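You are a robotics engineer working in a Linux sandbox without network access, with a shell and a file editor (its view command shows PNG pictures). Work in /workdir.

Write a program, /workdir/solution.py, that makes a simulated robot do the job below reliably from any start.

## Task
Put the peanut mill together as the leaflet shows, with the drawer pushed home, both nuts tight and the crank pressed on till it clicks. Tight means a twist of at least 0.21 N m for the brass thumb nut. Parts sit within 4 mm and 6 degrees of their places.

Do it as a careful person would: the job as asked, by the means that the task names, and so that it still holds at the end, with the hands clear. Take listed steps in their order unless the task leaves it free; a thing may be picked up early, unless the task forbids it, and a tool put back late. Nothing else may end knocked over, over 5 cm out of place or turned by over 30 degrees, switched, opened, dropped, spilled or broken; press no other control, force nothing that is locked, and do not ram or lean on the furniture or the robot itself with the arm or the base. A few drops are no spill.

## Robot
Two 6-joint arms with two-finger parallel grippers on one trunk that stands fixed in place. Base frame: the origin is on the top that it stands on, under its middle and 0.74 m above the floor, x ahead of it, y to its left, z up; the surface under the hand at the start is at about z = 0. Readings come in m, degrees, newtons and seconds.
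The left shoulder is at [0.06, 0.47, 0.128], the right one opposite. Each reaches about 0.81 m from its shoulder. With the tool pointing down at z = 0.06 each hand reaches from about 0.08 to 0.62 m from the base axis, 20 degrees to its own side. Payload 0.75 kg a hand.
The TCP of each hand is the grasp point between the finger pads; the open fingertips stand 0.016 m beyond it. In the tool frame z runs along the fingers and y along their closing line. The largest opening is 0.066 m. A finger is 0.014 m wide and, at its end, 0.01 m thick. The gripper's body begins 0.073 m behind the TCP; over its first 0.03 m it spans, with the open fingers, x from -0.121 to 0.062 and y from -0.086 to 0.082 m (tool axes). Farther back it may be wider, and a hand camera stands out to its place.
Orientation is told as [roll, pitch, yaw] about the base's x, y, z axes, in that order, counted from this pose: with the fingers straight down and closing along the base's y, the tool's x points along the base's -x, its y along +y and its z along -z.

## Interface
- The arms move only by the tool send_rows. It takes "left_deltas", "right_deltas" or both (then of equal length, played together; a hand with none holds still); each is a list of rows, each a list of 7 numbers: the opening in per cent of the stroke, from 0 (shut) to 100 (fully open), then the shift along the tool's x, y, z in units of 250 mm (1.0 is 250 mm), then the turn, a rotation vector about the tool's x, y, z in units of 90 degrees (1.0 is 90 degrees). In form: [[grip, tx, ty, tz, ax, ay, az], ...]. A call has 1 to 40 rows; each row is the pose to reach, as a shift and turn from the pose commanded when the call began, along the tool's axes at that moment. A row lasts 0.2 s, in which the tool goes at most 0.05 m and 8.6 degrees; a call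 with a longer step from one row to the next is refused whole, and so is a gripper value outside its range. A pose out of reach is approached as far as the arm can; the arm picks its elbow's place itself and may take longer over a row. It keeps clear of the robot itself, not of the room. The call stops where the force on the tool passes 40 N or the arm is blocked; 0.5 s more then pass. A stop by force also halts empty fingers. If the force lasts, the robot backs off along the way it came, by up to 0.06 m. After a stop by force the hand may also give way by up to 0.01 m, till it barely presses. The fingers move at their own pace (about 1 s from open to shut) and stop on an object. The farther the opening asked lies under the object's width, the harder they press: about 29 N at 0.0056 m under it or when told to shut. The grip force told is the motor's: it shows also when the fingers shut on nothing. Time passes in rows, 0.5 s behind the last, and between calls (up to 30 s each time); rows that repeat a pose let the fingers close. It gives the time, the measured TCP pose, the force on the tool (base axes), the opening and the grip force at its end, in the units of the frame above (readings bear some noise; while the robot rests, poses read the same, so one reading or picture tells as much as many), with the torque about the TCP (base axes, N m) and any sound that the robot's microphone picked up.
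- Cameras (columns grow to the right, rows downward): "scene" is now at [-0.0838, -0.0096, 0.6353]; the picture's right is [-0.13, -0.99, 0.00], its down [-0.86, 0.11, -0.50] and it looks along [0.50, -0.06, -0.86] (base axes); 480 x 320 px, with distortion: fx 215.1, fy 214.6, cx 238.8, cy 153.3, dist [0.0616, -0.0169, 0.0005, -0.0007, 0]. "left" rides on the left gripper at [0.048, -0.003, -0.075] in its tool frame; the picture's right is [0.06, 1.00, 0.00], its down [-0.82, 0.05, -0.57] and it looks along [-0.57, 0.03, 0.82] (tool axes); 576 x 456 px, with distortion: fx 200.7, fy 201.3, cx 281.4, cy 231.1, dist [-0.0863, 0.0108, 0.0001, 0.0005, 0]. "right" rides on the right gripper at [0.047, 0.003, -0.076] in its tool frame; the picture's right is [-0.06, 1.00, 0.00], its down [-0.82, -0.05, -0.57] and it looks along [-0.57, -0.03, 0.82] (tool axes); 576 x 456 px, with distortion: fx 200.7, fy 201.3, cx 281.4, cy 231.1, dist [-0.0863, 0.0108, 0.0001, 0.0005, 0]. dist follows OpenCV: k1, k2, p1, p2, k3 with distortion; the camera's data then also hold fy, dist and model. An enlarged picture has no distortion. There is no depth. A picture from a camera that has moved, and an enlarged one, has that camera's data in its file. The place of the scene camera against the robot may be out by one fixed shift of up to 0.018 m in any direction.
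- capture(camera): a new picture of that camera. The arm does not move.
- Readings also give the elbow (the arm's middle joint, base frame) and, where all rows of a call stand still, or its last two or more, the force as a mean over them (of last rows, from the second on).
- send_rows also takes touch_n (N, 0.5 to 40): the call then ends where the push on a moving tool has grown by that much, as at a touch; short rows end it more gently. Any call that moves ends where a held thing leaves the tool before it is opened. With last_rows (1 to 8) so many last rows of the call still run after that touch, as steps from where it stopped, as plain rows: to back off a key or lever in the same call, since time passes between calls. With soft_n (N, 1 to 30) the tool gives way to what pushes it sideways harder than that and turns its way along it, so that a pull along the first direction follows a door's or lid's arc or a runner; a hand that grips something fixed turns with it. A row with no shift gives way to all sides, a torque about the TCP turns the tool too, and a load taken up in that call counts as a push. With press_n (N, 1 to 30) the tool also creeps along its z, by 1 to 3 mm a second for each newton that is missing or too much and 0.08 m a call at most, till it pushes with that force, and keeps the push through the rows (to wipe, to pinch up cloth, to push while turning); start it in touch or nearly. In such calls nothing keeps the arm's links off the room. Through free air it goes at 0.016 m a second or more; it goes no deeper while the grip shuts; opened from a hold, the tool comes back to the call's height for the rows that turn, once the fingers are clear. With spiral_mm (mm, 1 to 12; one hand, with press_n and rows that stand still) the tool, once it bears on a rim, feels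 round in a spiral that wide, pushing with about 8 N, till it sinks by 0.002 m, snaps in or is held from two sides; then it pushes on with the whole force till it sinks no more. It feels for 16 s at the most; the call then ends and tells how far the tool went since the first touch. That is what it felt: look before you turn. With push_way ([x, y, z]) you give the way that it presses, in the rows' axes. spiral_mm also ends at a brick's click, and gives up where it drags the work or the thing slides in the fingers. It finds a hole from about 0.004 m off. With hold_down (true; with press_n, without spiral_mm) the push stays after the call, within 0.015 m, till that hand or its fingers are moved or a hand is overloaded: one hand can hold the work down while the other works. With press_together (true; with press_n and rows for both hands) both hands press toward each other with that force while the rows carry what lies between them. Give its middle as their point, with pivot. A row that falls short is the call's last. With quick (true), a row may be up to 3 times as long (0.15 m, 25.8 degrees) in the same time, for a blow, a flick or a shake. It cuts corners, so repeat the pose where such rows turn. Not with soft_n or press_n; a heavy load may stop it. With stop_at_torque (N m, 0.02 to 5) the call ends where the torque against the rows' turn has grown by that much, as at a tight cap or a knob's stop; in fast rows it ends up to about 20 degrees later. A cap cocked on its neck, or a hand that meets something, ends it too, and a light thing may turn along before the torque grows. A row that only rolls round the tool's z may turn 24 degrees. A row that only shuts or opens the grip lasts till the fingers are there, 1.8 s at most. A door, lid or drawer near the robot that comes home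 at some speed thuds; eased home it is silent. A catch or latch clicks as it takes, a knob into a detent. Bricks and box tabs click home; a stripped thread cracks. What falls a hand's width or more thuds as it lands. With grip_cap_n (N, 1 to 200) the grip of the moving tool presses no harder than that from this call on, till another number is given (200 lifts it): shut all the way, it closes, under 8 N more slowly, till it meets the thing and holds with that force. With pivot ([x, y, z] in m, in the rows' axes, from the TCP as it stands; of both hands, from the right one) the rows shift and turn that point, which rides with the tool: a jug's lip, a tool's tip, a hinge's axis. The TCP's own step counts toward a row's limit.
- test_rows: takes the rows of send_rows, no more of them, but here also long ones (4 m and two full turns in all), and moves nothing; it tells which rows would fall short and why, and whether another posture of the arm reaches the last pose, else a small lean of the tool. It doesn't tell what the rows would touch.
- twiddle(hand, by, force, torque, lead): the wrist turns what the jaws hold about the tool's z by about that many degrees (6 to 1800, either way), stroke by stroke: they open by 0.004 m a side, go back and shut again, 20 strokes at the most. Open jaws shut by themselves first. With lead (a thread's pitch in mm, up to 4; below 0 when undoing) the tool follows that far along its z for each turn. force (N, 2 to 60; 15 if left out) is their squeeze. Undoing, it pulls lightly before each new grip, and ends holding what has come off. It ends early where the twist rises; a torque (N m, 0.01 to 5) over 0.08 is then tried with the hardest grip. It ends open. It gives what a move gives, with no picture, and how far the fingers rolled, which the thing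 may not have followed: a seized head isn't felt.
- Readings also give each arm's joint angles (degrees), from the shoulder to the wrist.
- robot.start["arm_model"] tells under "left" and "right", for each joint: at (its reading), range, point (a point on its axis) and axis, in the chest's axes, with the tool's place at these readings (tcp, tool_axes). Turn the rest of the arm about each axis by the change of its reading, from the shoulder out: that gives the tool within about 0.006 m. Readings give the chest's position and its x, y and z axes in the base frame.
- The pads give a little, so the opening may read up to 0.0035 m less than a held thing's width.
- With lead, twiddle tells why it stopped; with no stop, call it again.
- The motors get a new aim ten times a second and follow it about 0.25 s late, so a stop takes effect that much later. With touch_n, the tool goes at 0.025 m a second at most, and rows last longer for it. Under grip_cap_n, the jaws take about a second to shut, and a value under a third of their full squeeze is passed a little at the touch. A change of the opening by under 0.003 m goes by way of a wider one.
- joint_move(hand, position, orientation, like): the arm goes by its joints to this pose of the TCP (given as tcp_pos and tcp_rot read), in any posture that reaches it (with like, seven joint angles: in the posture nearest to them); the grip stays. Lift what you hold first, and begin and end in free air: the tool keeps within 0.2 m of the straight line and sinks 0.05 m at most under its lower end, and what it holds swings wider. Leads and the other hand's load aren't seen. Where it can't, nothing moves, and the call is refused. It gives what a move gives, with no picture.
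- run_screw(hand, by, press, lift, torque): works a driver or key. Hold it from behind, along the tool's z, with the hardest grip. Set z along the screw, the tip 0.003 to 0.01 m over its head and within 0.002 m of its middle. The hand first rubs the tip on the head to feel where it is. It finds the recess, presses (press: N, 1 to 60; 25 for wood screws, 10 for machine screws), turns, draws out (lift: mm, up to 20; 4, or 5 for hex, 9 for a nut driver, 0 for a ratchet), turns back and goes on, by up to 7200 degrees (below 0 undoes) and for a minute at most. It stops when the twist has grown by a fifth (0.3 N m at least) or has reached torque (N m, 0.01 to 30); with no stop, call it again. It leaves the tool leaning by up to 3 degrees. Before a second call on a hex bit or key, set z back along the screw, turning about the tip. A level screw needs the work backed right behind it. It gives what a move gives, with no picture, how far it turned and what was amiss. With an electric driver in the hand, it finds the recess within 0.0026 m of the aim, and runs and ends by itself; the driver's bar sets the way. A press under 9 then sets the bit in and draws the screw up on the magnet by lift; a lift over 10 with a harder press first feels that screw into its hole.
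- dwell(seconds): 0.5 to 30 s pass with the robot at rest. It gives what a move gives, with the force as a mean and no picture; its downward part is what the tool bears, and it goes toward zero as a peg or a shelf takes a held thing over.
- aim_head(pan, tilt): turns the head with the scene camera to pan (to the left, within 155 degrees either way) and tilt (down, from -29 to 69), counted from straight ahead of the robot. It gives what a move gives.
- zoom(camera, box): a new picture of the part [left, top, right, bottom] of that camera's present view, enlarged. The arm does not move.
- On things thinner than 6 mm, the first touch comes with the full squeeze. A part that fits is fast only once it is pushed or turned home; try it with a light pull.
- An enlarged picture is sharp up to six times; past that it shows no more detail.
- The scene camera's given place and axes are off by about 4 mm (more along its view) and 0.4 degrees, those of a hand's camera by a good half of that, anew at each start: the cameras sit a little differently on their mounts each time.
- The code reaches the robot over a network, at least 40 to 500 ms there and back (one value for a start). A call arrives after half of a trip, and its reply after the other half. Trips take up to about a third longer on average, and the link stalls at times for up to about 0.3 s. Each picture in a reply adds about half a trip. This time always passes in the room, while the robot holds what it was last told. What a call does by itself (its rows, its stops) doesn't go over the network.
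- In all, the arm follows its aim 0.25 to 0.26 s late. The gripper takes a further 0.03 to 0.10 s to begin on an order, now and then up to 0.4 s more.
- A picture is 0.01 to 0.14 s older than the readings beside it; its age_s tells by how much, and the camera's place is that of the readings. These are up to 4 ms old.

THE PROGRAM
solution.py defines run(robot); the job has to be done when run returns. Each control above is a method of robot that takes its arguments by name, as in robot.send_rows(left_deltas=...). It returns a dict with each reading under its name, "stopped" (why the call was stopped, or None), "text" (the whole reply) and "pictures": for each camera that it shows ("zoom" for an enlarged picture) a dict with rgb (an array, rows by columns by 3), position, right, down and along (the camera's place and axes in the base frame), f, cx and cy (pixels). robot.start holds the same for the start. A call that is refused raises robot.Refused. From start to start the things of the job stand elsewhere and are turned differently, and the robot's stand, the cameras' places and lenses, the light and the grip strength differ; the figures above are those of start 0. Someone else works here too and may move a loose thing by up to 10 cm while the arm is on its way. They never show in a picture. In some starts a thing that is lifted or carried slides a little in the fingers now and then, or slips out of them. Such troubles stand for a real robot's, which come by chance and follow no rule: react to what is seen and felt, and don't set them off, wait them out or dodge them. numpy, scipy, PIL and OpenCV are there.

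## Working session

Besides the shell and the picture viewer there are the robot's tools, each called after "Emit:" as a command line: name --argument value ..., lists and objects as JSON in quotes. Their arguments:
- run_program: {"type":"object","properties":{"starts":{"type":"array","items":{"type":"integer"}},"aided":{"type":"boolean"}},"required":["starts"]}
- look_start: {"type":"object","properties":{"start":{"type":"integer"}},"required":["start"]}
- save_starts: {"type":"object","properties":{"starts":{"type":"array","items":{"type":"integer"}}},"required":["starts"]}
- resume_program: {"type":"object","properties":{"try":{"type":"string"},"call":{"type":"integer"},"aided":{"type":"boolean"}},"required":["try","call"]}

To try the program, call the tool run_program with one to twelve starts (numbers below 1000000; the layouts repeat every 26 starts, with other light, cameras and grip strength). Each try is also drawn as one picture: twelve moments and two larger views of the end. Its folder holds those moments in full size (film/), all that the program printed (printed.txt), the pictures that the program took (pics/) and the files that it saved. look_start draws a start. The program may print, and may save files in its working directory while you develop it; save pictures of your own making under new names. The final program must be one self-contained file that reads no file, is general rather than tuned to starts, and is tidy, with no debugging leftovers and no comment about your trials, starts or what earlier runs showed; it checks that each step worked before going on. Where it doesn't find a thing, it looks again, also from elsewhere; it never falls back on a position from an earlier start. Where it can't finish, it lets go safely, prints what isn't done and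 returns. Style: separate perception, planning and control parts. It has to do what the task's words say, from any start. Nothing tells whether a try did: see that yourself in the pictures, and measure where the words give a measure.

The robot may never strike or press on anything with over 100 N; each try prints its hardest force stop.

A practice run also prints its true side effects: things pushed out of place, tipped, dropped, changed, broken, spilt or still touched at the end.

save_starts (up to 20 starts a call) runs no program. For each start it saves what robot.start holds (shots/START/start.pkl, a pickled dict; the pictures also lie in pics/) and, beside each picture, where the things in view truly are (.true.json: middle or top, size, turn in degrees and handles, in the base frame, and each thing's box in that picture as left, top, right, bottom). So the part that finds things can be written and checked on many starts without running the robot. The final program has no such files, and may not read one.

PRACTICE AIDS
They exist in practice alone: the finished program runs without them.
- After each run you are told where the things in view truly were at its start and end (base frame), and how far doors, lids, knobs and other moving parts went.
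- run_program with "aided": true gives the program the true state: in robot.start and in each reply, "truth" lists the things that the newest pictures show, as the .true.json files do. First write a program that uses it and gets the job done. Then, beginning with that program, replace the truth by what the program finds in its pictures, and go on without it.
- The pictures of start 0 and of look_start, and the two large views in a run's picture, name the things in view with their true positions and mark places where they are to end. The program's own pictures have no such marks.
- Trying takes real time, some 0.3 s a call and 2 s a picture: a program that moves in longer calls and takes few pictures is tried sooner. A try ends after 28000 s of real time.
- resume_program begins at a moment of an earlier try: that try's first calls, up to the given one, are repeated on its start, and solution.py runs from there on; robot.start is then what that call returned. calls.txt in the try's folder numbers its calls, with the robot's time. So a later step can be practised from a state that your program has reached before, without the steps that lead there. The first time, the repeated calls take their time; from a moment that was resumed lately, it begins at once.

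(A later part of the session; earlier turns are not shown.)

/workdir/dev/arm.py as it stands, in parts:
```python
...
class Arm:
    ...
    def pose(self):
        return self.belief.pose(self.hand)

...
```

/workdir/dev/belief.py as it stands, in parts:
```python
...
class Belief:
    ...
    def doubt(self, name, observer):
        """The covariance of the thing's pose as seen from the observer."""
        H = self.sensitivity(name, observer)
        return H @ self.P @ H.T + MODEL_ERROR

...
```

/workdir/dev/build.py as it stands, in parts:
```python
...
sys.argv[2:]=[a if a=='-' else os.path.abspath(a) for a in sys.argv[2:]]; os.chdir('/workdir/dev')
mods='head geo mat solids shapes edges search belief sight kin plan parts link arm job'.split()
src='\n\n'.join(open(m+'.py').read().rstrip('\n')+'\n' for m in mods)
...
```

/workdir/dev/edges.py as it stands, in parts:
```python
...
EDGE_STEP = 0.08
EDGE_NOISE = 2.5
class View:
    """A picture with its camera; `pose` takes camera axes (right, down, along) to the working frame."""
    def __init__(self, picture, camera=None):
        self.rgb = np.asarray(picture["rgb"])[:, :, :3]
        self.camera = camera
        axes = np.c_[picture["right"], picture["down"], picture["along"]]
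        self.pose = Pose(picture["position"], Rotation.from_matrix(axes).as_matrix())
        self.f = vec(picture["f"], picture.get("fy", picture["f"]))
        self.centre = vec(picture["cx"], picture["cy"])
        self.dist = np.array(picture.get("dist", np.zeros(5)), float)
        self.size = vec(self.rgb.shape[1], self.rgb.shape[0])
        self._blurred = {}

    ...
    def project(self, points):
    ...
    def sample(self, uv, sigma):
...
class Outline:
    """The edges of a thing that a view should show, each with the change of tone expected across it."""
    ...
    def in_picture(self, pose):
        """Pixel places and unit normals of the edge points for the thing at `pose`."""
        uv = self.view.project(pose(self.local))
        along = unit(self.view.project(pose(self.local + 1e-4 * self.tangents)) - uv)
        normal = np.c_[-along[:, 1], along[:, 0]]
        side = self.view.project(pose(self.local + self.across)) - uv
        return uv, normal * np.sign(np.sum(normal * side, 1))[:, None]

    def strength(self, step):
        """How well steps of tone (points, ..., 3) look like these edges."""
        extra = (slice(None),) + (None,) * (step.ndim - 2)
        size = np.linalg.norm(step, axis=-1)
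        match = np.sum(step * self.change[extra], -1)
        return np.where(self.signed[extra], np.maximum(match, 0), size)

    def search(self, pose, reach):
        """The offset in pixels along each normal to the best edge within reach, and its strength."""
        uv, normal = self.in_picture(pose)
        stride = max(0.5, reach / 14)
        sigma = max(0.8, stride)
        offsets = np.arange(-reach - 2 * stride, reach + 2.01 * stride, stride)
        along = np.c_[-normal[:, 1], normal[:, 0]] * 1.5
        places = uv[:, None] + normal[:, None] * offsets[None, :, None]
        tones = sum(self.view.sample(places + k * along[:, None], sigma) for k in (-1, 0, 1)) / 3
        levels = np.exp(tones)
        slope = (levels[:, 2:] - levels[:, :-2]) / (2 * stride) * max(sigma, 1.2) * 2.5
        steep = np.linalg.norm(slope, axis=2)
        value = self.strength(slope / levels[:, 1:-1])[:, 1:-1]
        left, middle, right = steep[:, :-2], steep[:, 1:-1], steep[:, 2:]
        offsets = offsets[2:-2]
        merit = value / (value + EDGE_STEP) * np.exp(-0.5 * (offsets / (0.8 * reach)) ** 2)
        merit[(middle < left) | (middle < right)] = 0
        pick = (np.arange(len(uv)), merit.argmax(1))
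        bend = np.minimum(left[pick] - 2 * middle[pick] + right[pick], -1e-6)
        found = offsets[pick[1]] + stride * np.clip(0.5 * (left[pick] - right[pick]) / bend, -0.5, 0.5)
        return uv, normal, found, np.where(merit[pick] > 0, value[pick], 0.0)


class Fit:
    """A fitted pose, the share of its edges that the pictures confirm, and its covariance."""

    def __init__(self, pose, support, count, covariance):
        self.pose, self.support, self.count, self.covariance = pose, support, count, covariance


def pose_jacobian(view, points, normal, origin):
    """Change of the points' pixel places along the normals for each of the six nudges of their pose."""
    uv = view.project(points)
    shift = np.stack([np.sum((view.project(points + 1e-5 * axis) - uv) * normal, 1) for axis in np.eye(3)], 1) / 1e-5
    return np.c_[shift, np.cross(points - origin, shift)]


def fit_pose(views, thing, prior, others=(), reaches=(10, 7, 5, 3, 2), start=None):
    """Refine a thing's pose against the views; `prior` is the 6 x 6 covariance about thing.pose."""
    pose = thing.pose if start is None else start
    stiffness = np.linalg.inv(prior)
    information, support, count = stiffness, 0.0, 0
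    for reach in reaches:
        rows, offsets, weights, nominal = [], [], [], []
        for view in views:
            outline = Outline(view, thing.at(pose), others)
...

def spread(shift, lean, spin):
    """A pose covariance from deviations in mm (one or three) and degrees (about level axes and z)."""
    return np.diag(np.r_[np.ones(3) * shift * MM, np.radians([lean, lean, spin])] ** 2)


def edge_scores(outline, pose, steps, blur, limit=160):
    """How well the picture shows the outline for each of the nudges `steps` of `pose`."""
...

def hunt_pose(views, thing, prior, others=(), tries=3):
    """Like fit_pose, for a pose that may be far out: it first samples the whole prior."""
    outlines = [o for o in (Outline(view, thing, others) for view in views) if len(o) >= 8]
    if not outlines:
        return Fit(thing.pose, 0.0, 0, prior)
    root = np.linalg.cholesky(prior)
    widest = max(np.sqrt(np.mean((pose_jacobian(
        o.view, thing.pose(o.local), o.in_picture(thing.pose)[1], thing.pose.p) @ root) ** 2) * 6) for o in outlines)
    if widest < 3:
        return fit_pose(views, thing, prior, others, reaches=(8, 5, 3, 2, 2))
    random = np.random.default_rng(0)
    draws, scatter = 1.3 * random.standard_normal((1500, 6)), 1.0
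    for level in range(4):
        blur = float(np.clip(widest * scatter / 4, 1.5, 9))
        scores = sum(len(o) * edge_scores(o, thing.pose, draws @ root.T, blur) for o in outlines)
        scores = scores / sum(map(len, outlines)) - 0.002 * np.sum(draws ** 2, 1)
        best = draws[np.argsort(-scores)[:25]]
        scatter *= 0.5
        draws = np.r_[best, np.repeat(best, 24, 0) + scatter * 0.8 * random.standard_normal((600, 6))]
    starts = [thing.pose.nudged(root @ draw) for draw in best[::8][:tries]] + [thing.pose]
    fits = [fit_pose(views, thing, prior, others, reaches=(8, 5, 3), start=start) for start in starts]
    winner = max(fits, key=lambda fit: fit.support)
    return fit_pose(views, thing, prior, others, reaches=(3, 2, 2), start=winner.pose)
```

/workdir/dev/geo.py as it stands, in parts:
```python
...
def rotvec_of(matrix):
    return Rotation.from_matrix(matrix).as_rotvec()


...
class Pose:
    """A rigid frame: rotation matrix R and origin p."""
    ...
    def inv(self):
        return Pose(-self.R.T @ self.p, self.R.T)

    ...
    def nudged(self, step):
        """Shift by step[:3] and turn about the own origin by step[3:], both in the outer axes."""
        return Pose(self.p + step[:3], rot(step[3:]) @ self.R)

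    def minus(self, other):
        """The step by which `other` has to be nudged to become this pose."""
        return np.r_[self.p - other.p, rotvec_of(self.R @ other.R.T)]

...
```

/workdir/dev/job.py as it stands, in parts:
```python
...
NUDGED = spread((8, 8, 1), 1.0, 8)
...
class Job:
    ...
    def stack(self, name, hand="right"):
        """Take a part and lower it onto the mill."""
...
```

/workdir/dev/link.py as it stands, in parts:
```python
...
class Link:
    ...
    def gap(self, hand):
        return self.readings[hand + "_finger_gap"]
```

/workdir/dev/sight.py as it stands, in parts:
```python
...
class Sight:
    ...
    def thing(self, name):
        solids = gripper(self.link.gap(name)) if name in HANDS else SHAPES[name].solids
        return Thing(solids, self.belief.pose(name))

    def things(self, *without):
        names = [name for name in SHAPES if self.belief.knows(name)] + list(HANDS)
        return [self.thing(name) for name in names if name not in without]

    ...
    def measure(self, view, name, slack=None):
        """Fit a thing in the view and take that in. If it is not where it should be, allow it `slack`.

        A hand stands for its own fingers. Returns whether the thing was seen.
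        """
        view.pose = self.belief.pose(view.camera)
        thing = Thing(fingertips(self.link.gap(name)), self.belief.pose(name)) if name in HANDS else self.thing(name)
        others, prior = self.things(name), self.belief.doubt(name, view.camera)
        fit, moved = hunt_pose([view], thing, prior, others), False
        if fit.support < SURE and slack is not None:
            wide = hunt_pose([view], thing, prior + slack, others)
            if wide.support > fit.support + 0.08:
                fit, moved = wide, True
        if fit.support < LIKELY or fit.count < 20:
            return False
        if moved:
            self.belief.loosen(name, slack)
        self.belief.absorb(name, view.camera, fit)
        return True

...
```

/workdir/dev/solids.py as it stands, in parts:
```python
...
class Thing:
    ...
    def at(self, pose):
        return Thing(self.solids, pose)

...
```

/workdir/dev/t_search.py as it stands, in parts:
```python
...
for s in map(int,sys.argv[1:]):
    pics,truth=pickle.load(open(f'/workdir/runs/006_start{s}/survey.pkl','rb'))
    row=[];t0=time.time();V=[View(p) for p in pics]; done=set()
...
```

View /tmp/m.png

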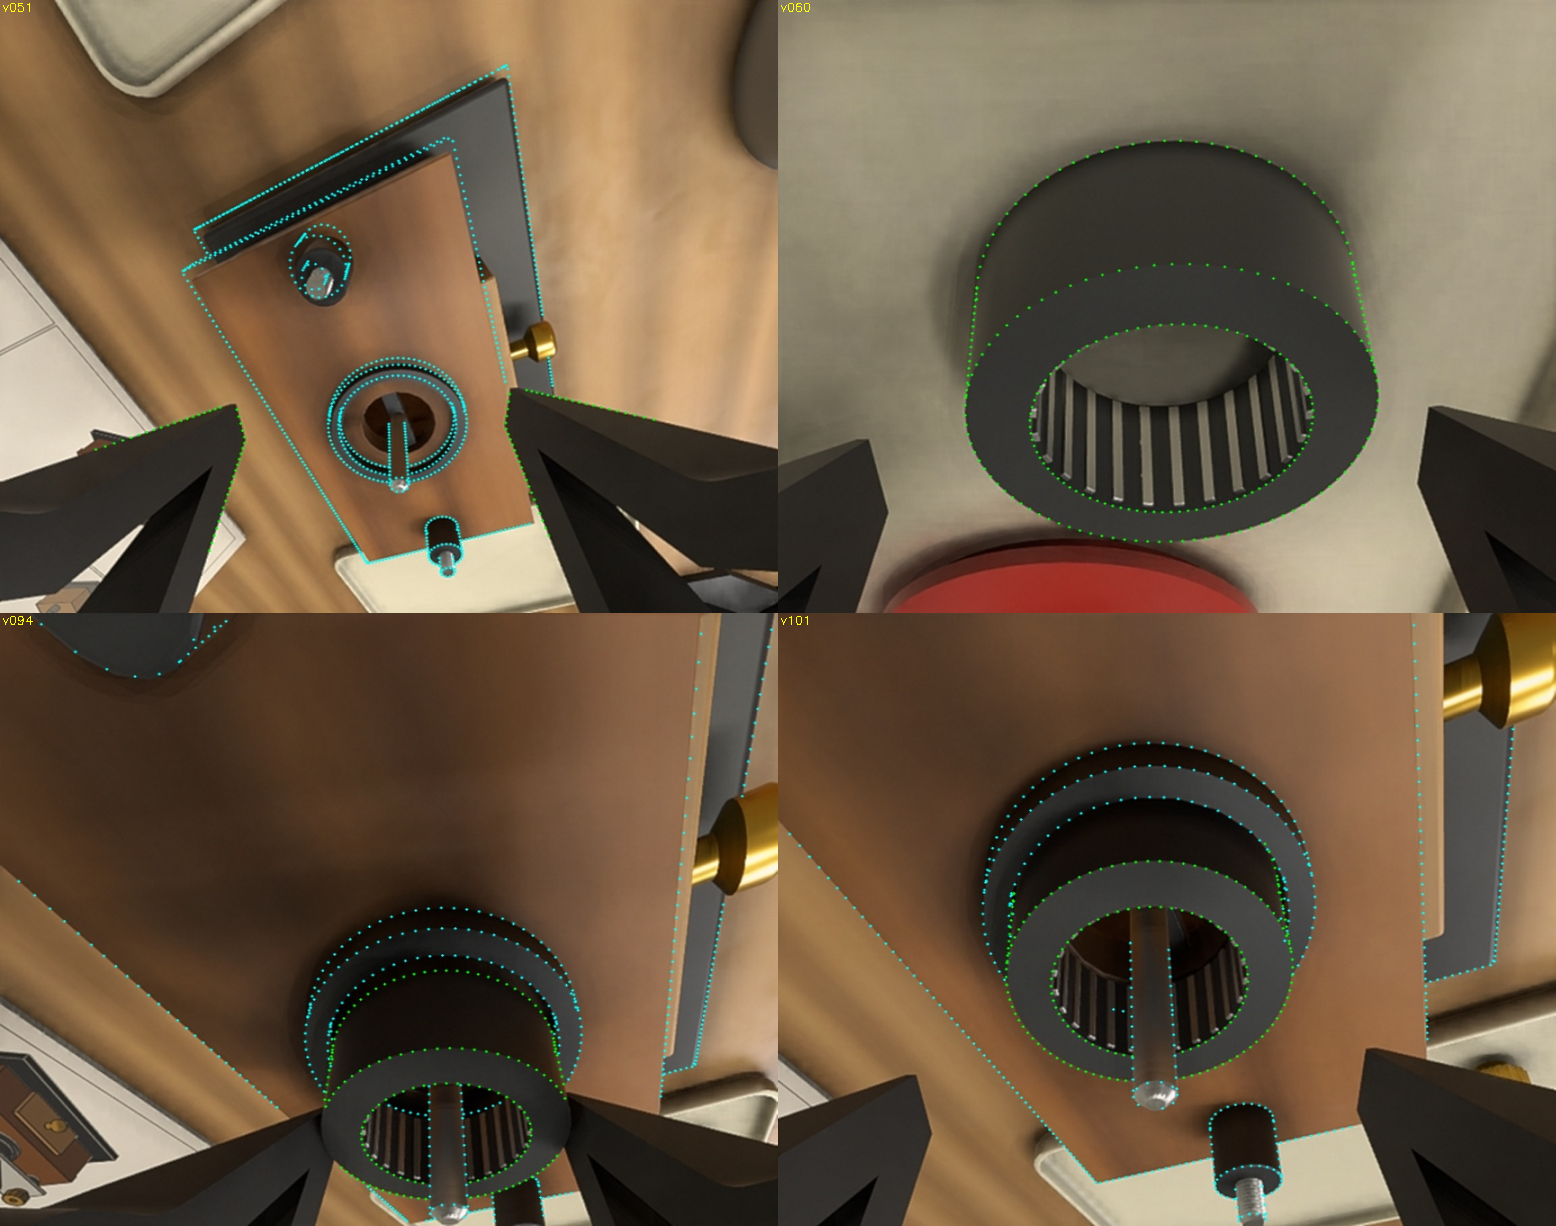

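```bash
cd /workdir; ls runs/007_start0/pics | head -8; cat > dev/off.py <<'EOF'
"""offline replay: from off import *; job,view=load(run,call)"""
import pickle,zlib,glob,json,os,sys,time,types
MODS='head geo mat solids shapes edges search belief sight kin plan parts link arm job'.split()
for _m in MODS: exec(compile(open(f'/workdir/dev/{_m}.py').read(),_m,'exec'))
np.set_printoptions(suppress=True,precision=2,linewidth=190)
def loadpic(path):
    p=json.load(open(path[:-4]+'.json')); p['rgb']=cv2.imread(path)[:,:,::-1].copy()
    for k in ('position','right','down','along'): p[k]=np.array(p[k])
    return p
def restore(job,s):
    b=job.belief; b.x,b.P,b.slots,b.parent,b.angles=s['x'].copy(),s['P'].copy(),s['slots'],s['parent'],s['angles']; b.nominal={k:Pose(*v) for k,v in s['nominal'].items()}
    job.link.readings={**job.link.readings,**{h+'_finger_gap':g for h,g in s['gaps'].items()}}; vars(job).update(s['extra'])
def rundir(run): return glob.glob('/workdir/runs/%03d_*'%run)[0] if isinstance(run,int) else '/workdir/runs/'+run
def jobof(run,ck=None):
    d=rundir(run); st,s=pickle.loads(zlib.decompress(open(d+'/ck%d.bin'%ck if ck else glob.glob(d+'/ck*.bin')[0],'rb').read()))
    job=Job(types.SimpleNamespace(start=st)); restore(job,s); return job
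def views(run): return pickle.load(open(rundir(run)+'/views.pkl','rb'))
def load(run,call):
    job=jobof(run); V=views(run); k=[v[0] for v in V].index(call); restore(job,pickle.loads(V[k][2]))
    files=sorted(f for f in glob.glob(rundir(run)+'/pics/*zoom.png'))
    view=View(loadpic(files[k-len(V)]),V[k][1]); view.pose=job.belief.pose(view.camera); return job,view
def draw(view,things,others=(),scale=1.5,img=None,col=(0,255,0)):
    if img is None: img=cv2.resize(view.rgb[:,:,::-1].copy(),None,fx=scale,fy=scale,interpolation=cv2.INTER_CUBIC)
    for t in things:
        o=Outline(view,t,[x for x in list(things)+list(others) if x is not t])
        if len(o):
            for p in (o.in_picture(t.pose)[0]+.5)*scale-.5: cv2.circle(img,(int(p[0]*16),int(p[1]*16)),14,col,-1,cv2.LINE_AA,4)
    return img
def tile(ims,cols,out='/tmp/m.png'):
    h=max(i.shape[0] for i in ims); w=max(i.shape[1] for i in ims); M=np.zeros(((len(ims)+cols-1)//cols*h,cols*w,3),np.uint8)
    for k,i in enumerate(ims):
        r,c=divmod(k,cols); M[r*h:r*h+i.shape[0],c*w:c*w+i.shape[1]]=i
    cv2.imwrite(out,M)
def s6(s): return '%s %s'%((s[:3]*1000).round(1),np.degrees(s[3:]).round(1))
def p6(P): return s6(np.r_[P.p,rotvec_of(P.R)])
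EOF
cd dev; cat > /tmp/t.py <<'EOF'
from off import *
job,view=load(7,51)
job.sight.measure(view,'right'); view.pose=job.belief.pose(view.camera)
th=job.sight.thing('body'); oth=job.sight.things('body'); prior=job.belief.doubt('body',view.camera)
print(s6(np.sqrt(np.diag(prior))))
rng=np.random.default_rng(1); root=np.linalg.cholesky(prior); res=[]
for i in range(14):
    t=time.time(); f=fit_pose([view],th,prior,oth,reaches=(16,12,8,5,3,2),start=th.pose.nudged(root@rng.standard_normal(6)*(i>0)))
    d=f.pose.minus(th.pose); print('%.2f'%f.support,f.count,s6(d),'maha %.1f'%(d@np.linalg.inv(prior)@d),'%.1fs'%(time.time()-t)); res.append(f)
b=max(res,key=lambda f:f.support)
tile([draw(view,[th],oth),draw(view,[th.at(b.pose)],oth)],2)
EOF
PYTHONPATH=. python3 /tmp/t.py
```

```text
000_left.json
000_left.png
000_right.json
000_right.png
000_scene.json
000_scene.png
001_zoom.json
001_zoom.pngTraceback (most recent call last):
  File "/tmp/t.py", line 1, in <module>
    from off import *
  File "/workdir/dev/off.py", line 4, in <module>
    for _m in MODS: exec(compile(open(f'/workdir/dev/{_m}.py').read(),_m,'exec'))
                    ~~~~^^^^^^^^^^^^^^^^^^^^^^^^^^^^^^^^^^^^^^^^^^^^^^^^^^^^^^^^^
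  File "head", line 11, in <module>
    b=job.belief; b.x,b.P,b.slots,b.parent,b.angles=s['x'].copy(),s['P'].copy(),s['slots'],s['parent'],s['angles']; b.nominal={k:Pose(*v) for k,v in s['nominal'].items()}
    ^^^^^^
ModuleNotFoundError: No module named 'cv2'
```

View /tmp/m.png

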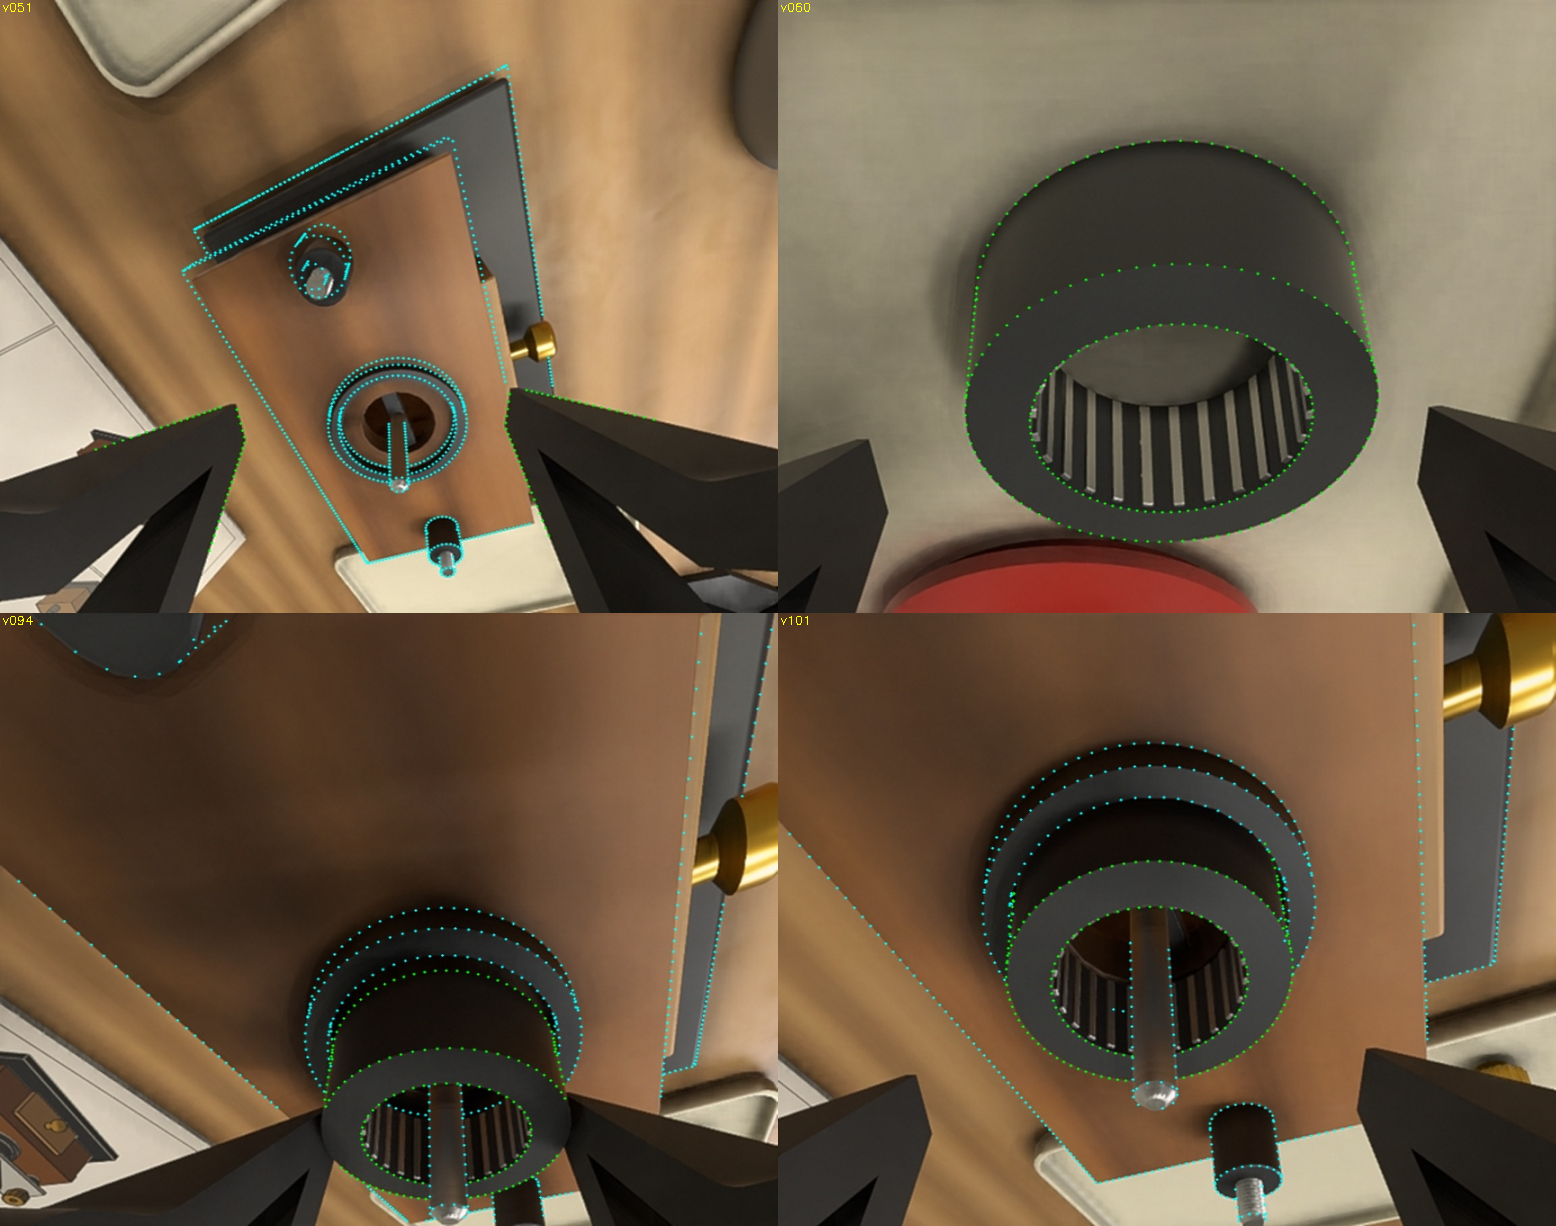

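```bash
cd /workdir/dev; echo $PYTHONPATH; sed -i '1s#.*#import sys; sys.path.insert(0,"/workdir/dev"); from off import *#' /tmp/t.py; python3 /tmp/t.py
```

```text
[15.7 12.3  9.2] [1.9 2.  4.1]
0.59 889 [-9.  -1.6  2.1] [-0.4  0.6  0.6] maha 1.0 0.5s
0.80 884 [-9.8  2.3 -1.4] [-0.3  1.7  0.8] maha 2.9 0.5s
0.59 889 [-9.  -1.6  2.1] [-0.3  0.6  0.6] maha 0.8 0.5s
0.59 887 [-9.4 -1.   1.6] [-0.5  1.1  1. ] maha 1.7 0.5s
0.19 876 [-38.5 -11.7 -15.3] [-2.6  4.2  2.9] maha 8.4 0.5s
0.17 1025 [ 33.3 -13.8  -6.1] [-1.4 -2.4 -7. ] maha 6.8 0.5s
0.41 892 [-9.4 -7.8 -0.1] [-1.3  0.2  0.1] maha 2.5 0.6s
0.39 890 [-8.1 -7.6  6.7] [-0.7  0.2  0.9] maha 3.1 0.6s
0.20 1001 [14.9 12.1  7. ] [ 1.9 -1.9  0.5] maha 2.4 0.6s
0.24 1002 [16.8 -7.7  6.9] [-0.6 -2.1  0. ] maha 2.5 0.6s
0.80 884 [-9.8  2.3 -1.4] [-0.3  1.7  0.8] maha 2.9 0.6s
0.35 916 [-4.4  4.5 -2.4] [ 0.6  1.5 -2.5] maha 1.3 0.6s
0.69 883 [-10.4   5.8  -4. ] [0.9 2.3 0.6] maha 3.0 0.6s
0.59 889 [-9.  -1.6  2. ] [-0.2  0.6  0.6] maha 0.8 0.6s
```

```bash
cd /workdir/dev; cp edges.py /tmp/edges_old.py; python3 - <<'EOF'
s=open('edges.py').read()
i=s.index('def hunt_pose')
s=s[:i]+'''def hunt_pose(view, thing, prior, others=()):
    """Like fit_pose, for a pose that may be far out: it samples the whole prior and narrows it down."""
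    outline = Outline(view, thing, others)
    if len(outline) < 8:
        return Fit(thing.pose, 0.0, 0, prior)
    J = pose_jacobian(view, thing.pose(outline.local), outline.in_picture(thing.pose)[1], thing.pose.p)
    metric, stiffness = J.T @ J / len(J), np.linalg.inv(prior)
    pixels = np.sqrt(np.trace(metric @ prior))
    if pixels < 1.5:
        return fit_pose(view, thing, prior, others, reaches=(5, 3, 2, 2))
    random = np.random.default_rng(0)

    def scatter(covariance, count):
        return random.standard_normal((count, 6)) @ np.linalg.cholesky(covariance).T

    steps = 1.3 * scatter(prior, 1500)
    while True:
        scores = edge_scores(outline, thing.pose, steps, float(np.clip(pixels / 3, 1.3, 9)))
        scores -= 0.002 * np.sum(steps @ stiffness * steps, 1)
        best = steps[np.argsort(-scores)[:40]]
        pixels *= 0.65
        if pixels < 1.0:
            break
        near = np.linalg.inv(metric * 4 / pixels ** 2 + 2 * stiffness)
        steps = np.r_[best, np.repeat(best, 20, 0) + scatter(near, 800)]
    starts = [thing.pose.nudged(step) for step in best[[0, 10, 30]]] + [thing.pose]
    fits = [fit_pose(view, thing, prior, others, reaches=(7, 4, 3), start=start) for start in starts]
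    winner = max(fits, key=lambda fit: fit.support)
    return fit_pose(view, thing, prior, others, reaches=(3, 2, 2), start=winner.pose)
'''
a=s.index('def fit_pose'); b=s.index('def spread')
s=s[:a]+'''def fit_pose(view, thing, prior, others, reaches, start=None):
    """Refine a thing's pose against the view; `prior` is the 6 x 6 covariance about thing.pose."""
    pose = thing.pose if start is None else start
    stiffness = np.linalg.inv(prior)
    for reach in reaches:
        outline = Outline(view, thing.at(pose), others)
        if len(outline) < 3:
            return Fit(pose, 0.0, 0, prior)
        _, normal, offsets, value = outline.search(pose, reach)
        J = pose_jacobian(view, pose(outline.local), normal, pose.p)
        weights = outline.weight * value ** 2 / (value ** 2 + EDGE_STEP ** 2)
        step, drift = np.zeros(6), pose.minus(thing.pose)
        damping = stiffness * max(0, (reach / 3) ** 2 - 1)
        for scale in (1.0, 0.6, 0.4, 0.3, 0.25, 0.25):
            width = max(reach * scale, 0.6)
            w = weights / (1 + ((offsets - J @ step) / width) ** 2) ** 2 / EDGE_NOISE ** 2
            information = (J.T * w) @ J + stiffness
            step = np.linalg.solve(information + damping, J.T @ (w * offsets) - stiffness @ drift)
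        pose = pose.nudged(step)
    support = np.sum(weights * (np.abs(offsets - J @ step) < 1.3)) / np.sum(outline.weight)
    return Fit(pose, support, len(outline), np.linalg.inv(information))


'''+s[b:]
open('edges.py','w').write(s)
EOF
sed -i 's/fit_pose(\[view\]/fit_pose(view/; s/hunt_pose(\[view\]/hunt_pose(view/' search.py sight.py
cat > /tmp/t.py <<'EOF'
import sys; sys.path.insert(0,"/workdir/dev"); from off import *
import off
old=dict(vars(off)); exec(open('/tmp/edges_old.py').read(),old)
for call,name,pre in ((51,'body','right'),(5,'body','left'),(7,'drawer',None),(53,'ring',None),(70,'body',None)):
    job,view=load(7,call)
    if pre: job.sight.measure(view,pre); view.pose=job.belief.pose(view.camera)
    th=job.sight.thing(name); oth=job.sight.things(name); prior=job.belief.doubt(name,view.camera)
    if not pre: prior=prior+NUDGED
    rng=np.random.default_rng(1); root=np.linalg.cholesky(prior)
    best=hunt_pose(view,th,prior,oth); A=[];B=[]; t=time.time()
    for i in range(10):
        t2=th.at(best.pose.nudged(root@rng.standard_normal(6)))
        A.append(hunt_pose(view,t2,prior,oth).support); B.append(old['hunt_pose']([view],t2,prior,oth).support)
    print(call,name,'%.2f'%best.support,'\n new',np.array(A),'\n old',np.array(B),time.time()-t)
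EOF
python3 /tmp/t.py
```

```text
51 body 0.59 
 new [0.61 0.58 0.59 0.6  0.6  0.79 0.59 0.6  0.62 0.59] 
 old [0.62 0.6  0.6  0.6  0.8  0.79 0.59 0.6  0.62 0.59] 36.43342709541321
5 body 0.83 
 new [0.83 0.84 0.83 0.83 0.84 0.83 0.84 0.83 0.83 0.83] 
 old [0.83 0.84 0.83 0.83 0.84 0.83 0.83 0.83 0.83 0.84] 39.003353118896484
7 drawer 0.82 
 new [0.8  0.81 0.65 0.67 0.69 0.55 0.72 0.81 0.78 0.71] 
 old [0.79 0.81 0.65 0.79 0.69 0.75 0.8  0.81 0.79 0.79] 28.14829444885254
53 ring 0.86 
 new [0.85 0.86 0.86 0.85 0.86 0.85 0.86 0.87 0.85 0.87] 
 old [0.85 0.86 0.86 0.85 0.86 0.85 0.86 0.87 0.85 0.86] 24.734031200408936
70 body 0.78 
 new [0.78 0.78 0.78 0.79 0.78 0.45 0.78 0.78 0.78 0.78] 
 old [0.78 0.78 0.78 0.78 0.78 0.57 0.64 0.78 0.78 0.55] 43.66827607154846
```

```bash
cd /workdir/dev; python3 - <<'EOF'
s=open('edges.py').read()
a=s.index('    def search(self, pose, reach)'); b=s.index('class Fit')
s=s[:a]+'''    def peaks(self, pose, reach, stride):
        """All edges that cross the normals within reach: the offsets (pixels) and strengths, zero between them."""
        uv, normal = self.in_picture(pose)
        sigma = max(0.8, stride)
        offsets = np.arange(-reach - 2 * stride, reach + 2.01 * stride, stride)
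        along = np.c_[-normal[:, 1], normal[:, 0]] * 1.5
        places = uv[:, None] + normal[:, None] * offsets[None, :, None]
        levels = np.exp(sum(self.view.sample(places + k * along[:, None], sigma) for k in (-1, 0, 1)) / 3)
        slope = (levels[:, 2:] - levels[:, :-2]) / (2 * stride) * max(sigma, 1.2) * 2.5
        steep = np.linalg.norm(slope, axis=2)
        left, middle, right = steep[:, :-2], steep[:, 1:-1], steep[:, 2:]
        value = self.strength(slope / levels[:, 1:-1])[:, 1:-1] * (middle >= left) * (middle >= right)
        bend = np.minimum(left - 2 * middle + right, -1e-6)
        return offsets[2:-2] + stride * np.clip(0.5 * (left - right) / bend, -0.5, 0.5), value

    def search(self, pose, reach):
        """The offset along each normal to the likeliest edge within reach, and its strength."""
        offsets, value = self.peaks(pose, reach, max(0.5, reach / 14))
        merit = value / (value + EDGE_STEP) * np.exp(-0.5 * (offsets / (0.8 * reach)) ** 2)
        pick = (np.arange(len(self)), merit.argmax(1))
        return offsets[pick], value[pick]

    def jacobian(self, pose):
        """Change of the points' pixel places along their normals for each of the six nudges of the pose."""
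        points, (uv, normal) = pose(self.local), self.in_picture(pose)
        shift = np.stack([np.sum((self.view.project(points + 1e-5 * axis) - uv) * normal, 1) for axis in np.eye(3)], 1)
        return np.c_[shift, np.cross(points - pose.p, shift)] / 1e-5


'''+s[b:]
a=s.index('def pose_jacobian'); b=s.index('def fit_pose')
s=s[:a]+'''def certainty(value):
    return value ** 2 / (value ** 2 + EDGE_STEP ** 2)


'''+s[b:]
s=s.replace('''        _, normal, offsets, value = outline.search(pose, reach)
        J = pose_jacobian(view, pose(outline.local), normal, pose.p)
        weights = outline.weight * value ** 2 / (value ** 2 + EDGE_STEP ** 2)
''','''        offsets, value = outline.search(pose, reach)
        J, weights = outline.jacobian(pose), outline.weight * certainty(value)
''')
i=s.index('def hunt_pose')
s=s[:i]+'''def narrow_down(score, J, prior, pixels, middle):
    """The nudges that score best: drawn widely at first, then ever closer to the best ones so far."""
    random = np.random.default_rng(0)
    metric, stiffness = J.T @ J / len(J), np.linalg.inv(prior)
    best, count = np.zeros((1, 6)), 1500
    while pixels > 1.0 or len(best) == 1:
        root = np.linalg.cholesky(np.linalg.inv(metric * 4 / pixels ** 2 + stiffness / 1.5))
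        steps = np.r_[best, np.resize(best, (count, 6)) + random.standard_normal((count, 6)) @ root.T]
        scores = score(steps, pixels) - 0.002 * np.sum((steps - middle) @ stiffness * (steps - middle), 1)
        best, count, pixels = steps[np.argsort(-scores)[:40]], 800, 0.65 * pixels
    return best


def better_alignment(view, thing, prior, others, pose, reach=12, stride=0.5):
    """The pose near by at which the most points of the outline lie on some edge."""
    outline = Outline(view, thing.at(pose), others)
    if len(outline) < 8:
        return pose
    merit = (certainty(outline.peaks(pose, reach, stride)[1]) * outline.weight[:, None]).astype(np.float32)
    some = np.unique(np.linspace(0, len(outline) - 1, 400).astype(int))
    merit, J = np.pad(merit[some], ((0, 0), (8, 8))), outline.jacobian(pose)[some]

    def score(steps, pixels):
        width = max(0.9, pixels / 5) / stride
        soft = np.max([np.roll(merit, k, 1) * np.exp(-0.5 * (k / width) ** 2) for k in range(-7, 8)], 0)
        column = np.clip(np.round((J @ steps.T + reach) / stride).astype(int) + 8, 0, merit.shape[1] - 1)
        return np.take_along_axis(soft, column, 1).sum(0) / outline.weight[some].sum()

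    return pose.nudged(narrow_down(score, J, prior, 7.0, thing.pose.minus(pose))[0])


def hunt_pose(view, thing, prior, others):
    """Like fit_pose, for a pose that may be far out."""
    outline, start = Outline(view, thing, others), thing.pose
    if len(outline) < 8:
        return Fit(start, 0.0, 0, prior)
    J = outline.jacobian(start)
    pixels = np.sqrt(np.trace(J.T @ J @ prior) / len(J))
    starts = [start]
    if pixels > 4:
        steps = narrow_down(lambda steps, width: edge_scores(outline, start, steps, float(np.clip(width / 6, 1.5, 9))),
                            J, prior, 4 * pixels, 0.0)
        starts.append(fit_pose(view, thing, prior, others, (7, 4), start.nudged(steps[0])).pose)
    starts += [better_alignment(view, thing, prior, others, pose) for pose in starts]
    fits = [fit_pose(view, thing, prior, others, (4, 2), pose) for pose in starts]
    return fit_pose(view, thing, prior, others, (2, 2), max(fits, key=lambda fit: fit.support).pose)
'''
open('edges.py','w').write(s)
EOF
sed -i "s/B.append(old\['hunt_pose'\](\[view\],t2,prior,oth).support)/pass/" /tmp/t.py; python3 /tmp/t.py | grep -v old.*XX
```

```text
51 body 0.80 
 new [0.8  0.8  0.79 0.79 0.8  0.79 0.79 0.79 0.8  0.79] 
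 old [] 24.26474380493164
5 body 0.83 
 new [0.83 0.84 0.83 0.83 0.84 0.83 0.84 0.83 0.83 0.83] 
 old [] 19.16764521598816
7 drawer 0.82 
 new [0.8  0.81 0.83 0.78 0.8  0.76 0.8  0.81 0.78 0.79] 
 old [] 15.836551666259766
53 ring 0.86 
 new [0.85 0.86 0.86 0.85 0.86 0.85 0.86 0.87 0.85 0.86] 
 old [] 10.677523612976074
70 body 0.78 
 new [0.78 0.78 0.78 0.79 0.78 0.44 0.78 0.78 0.78 0.78] 
 old [] 16.89422631263733
```

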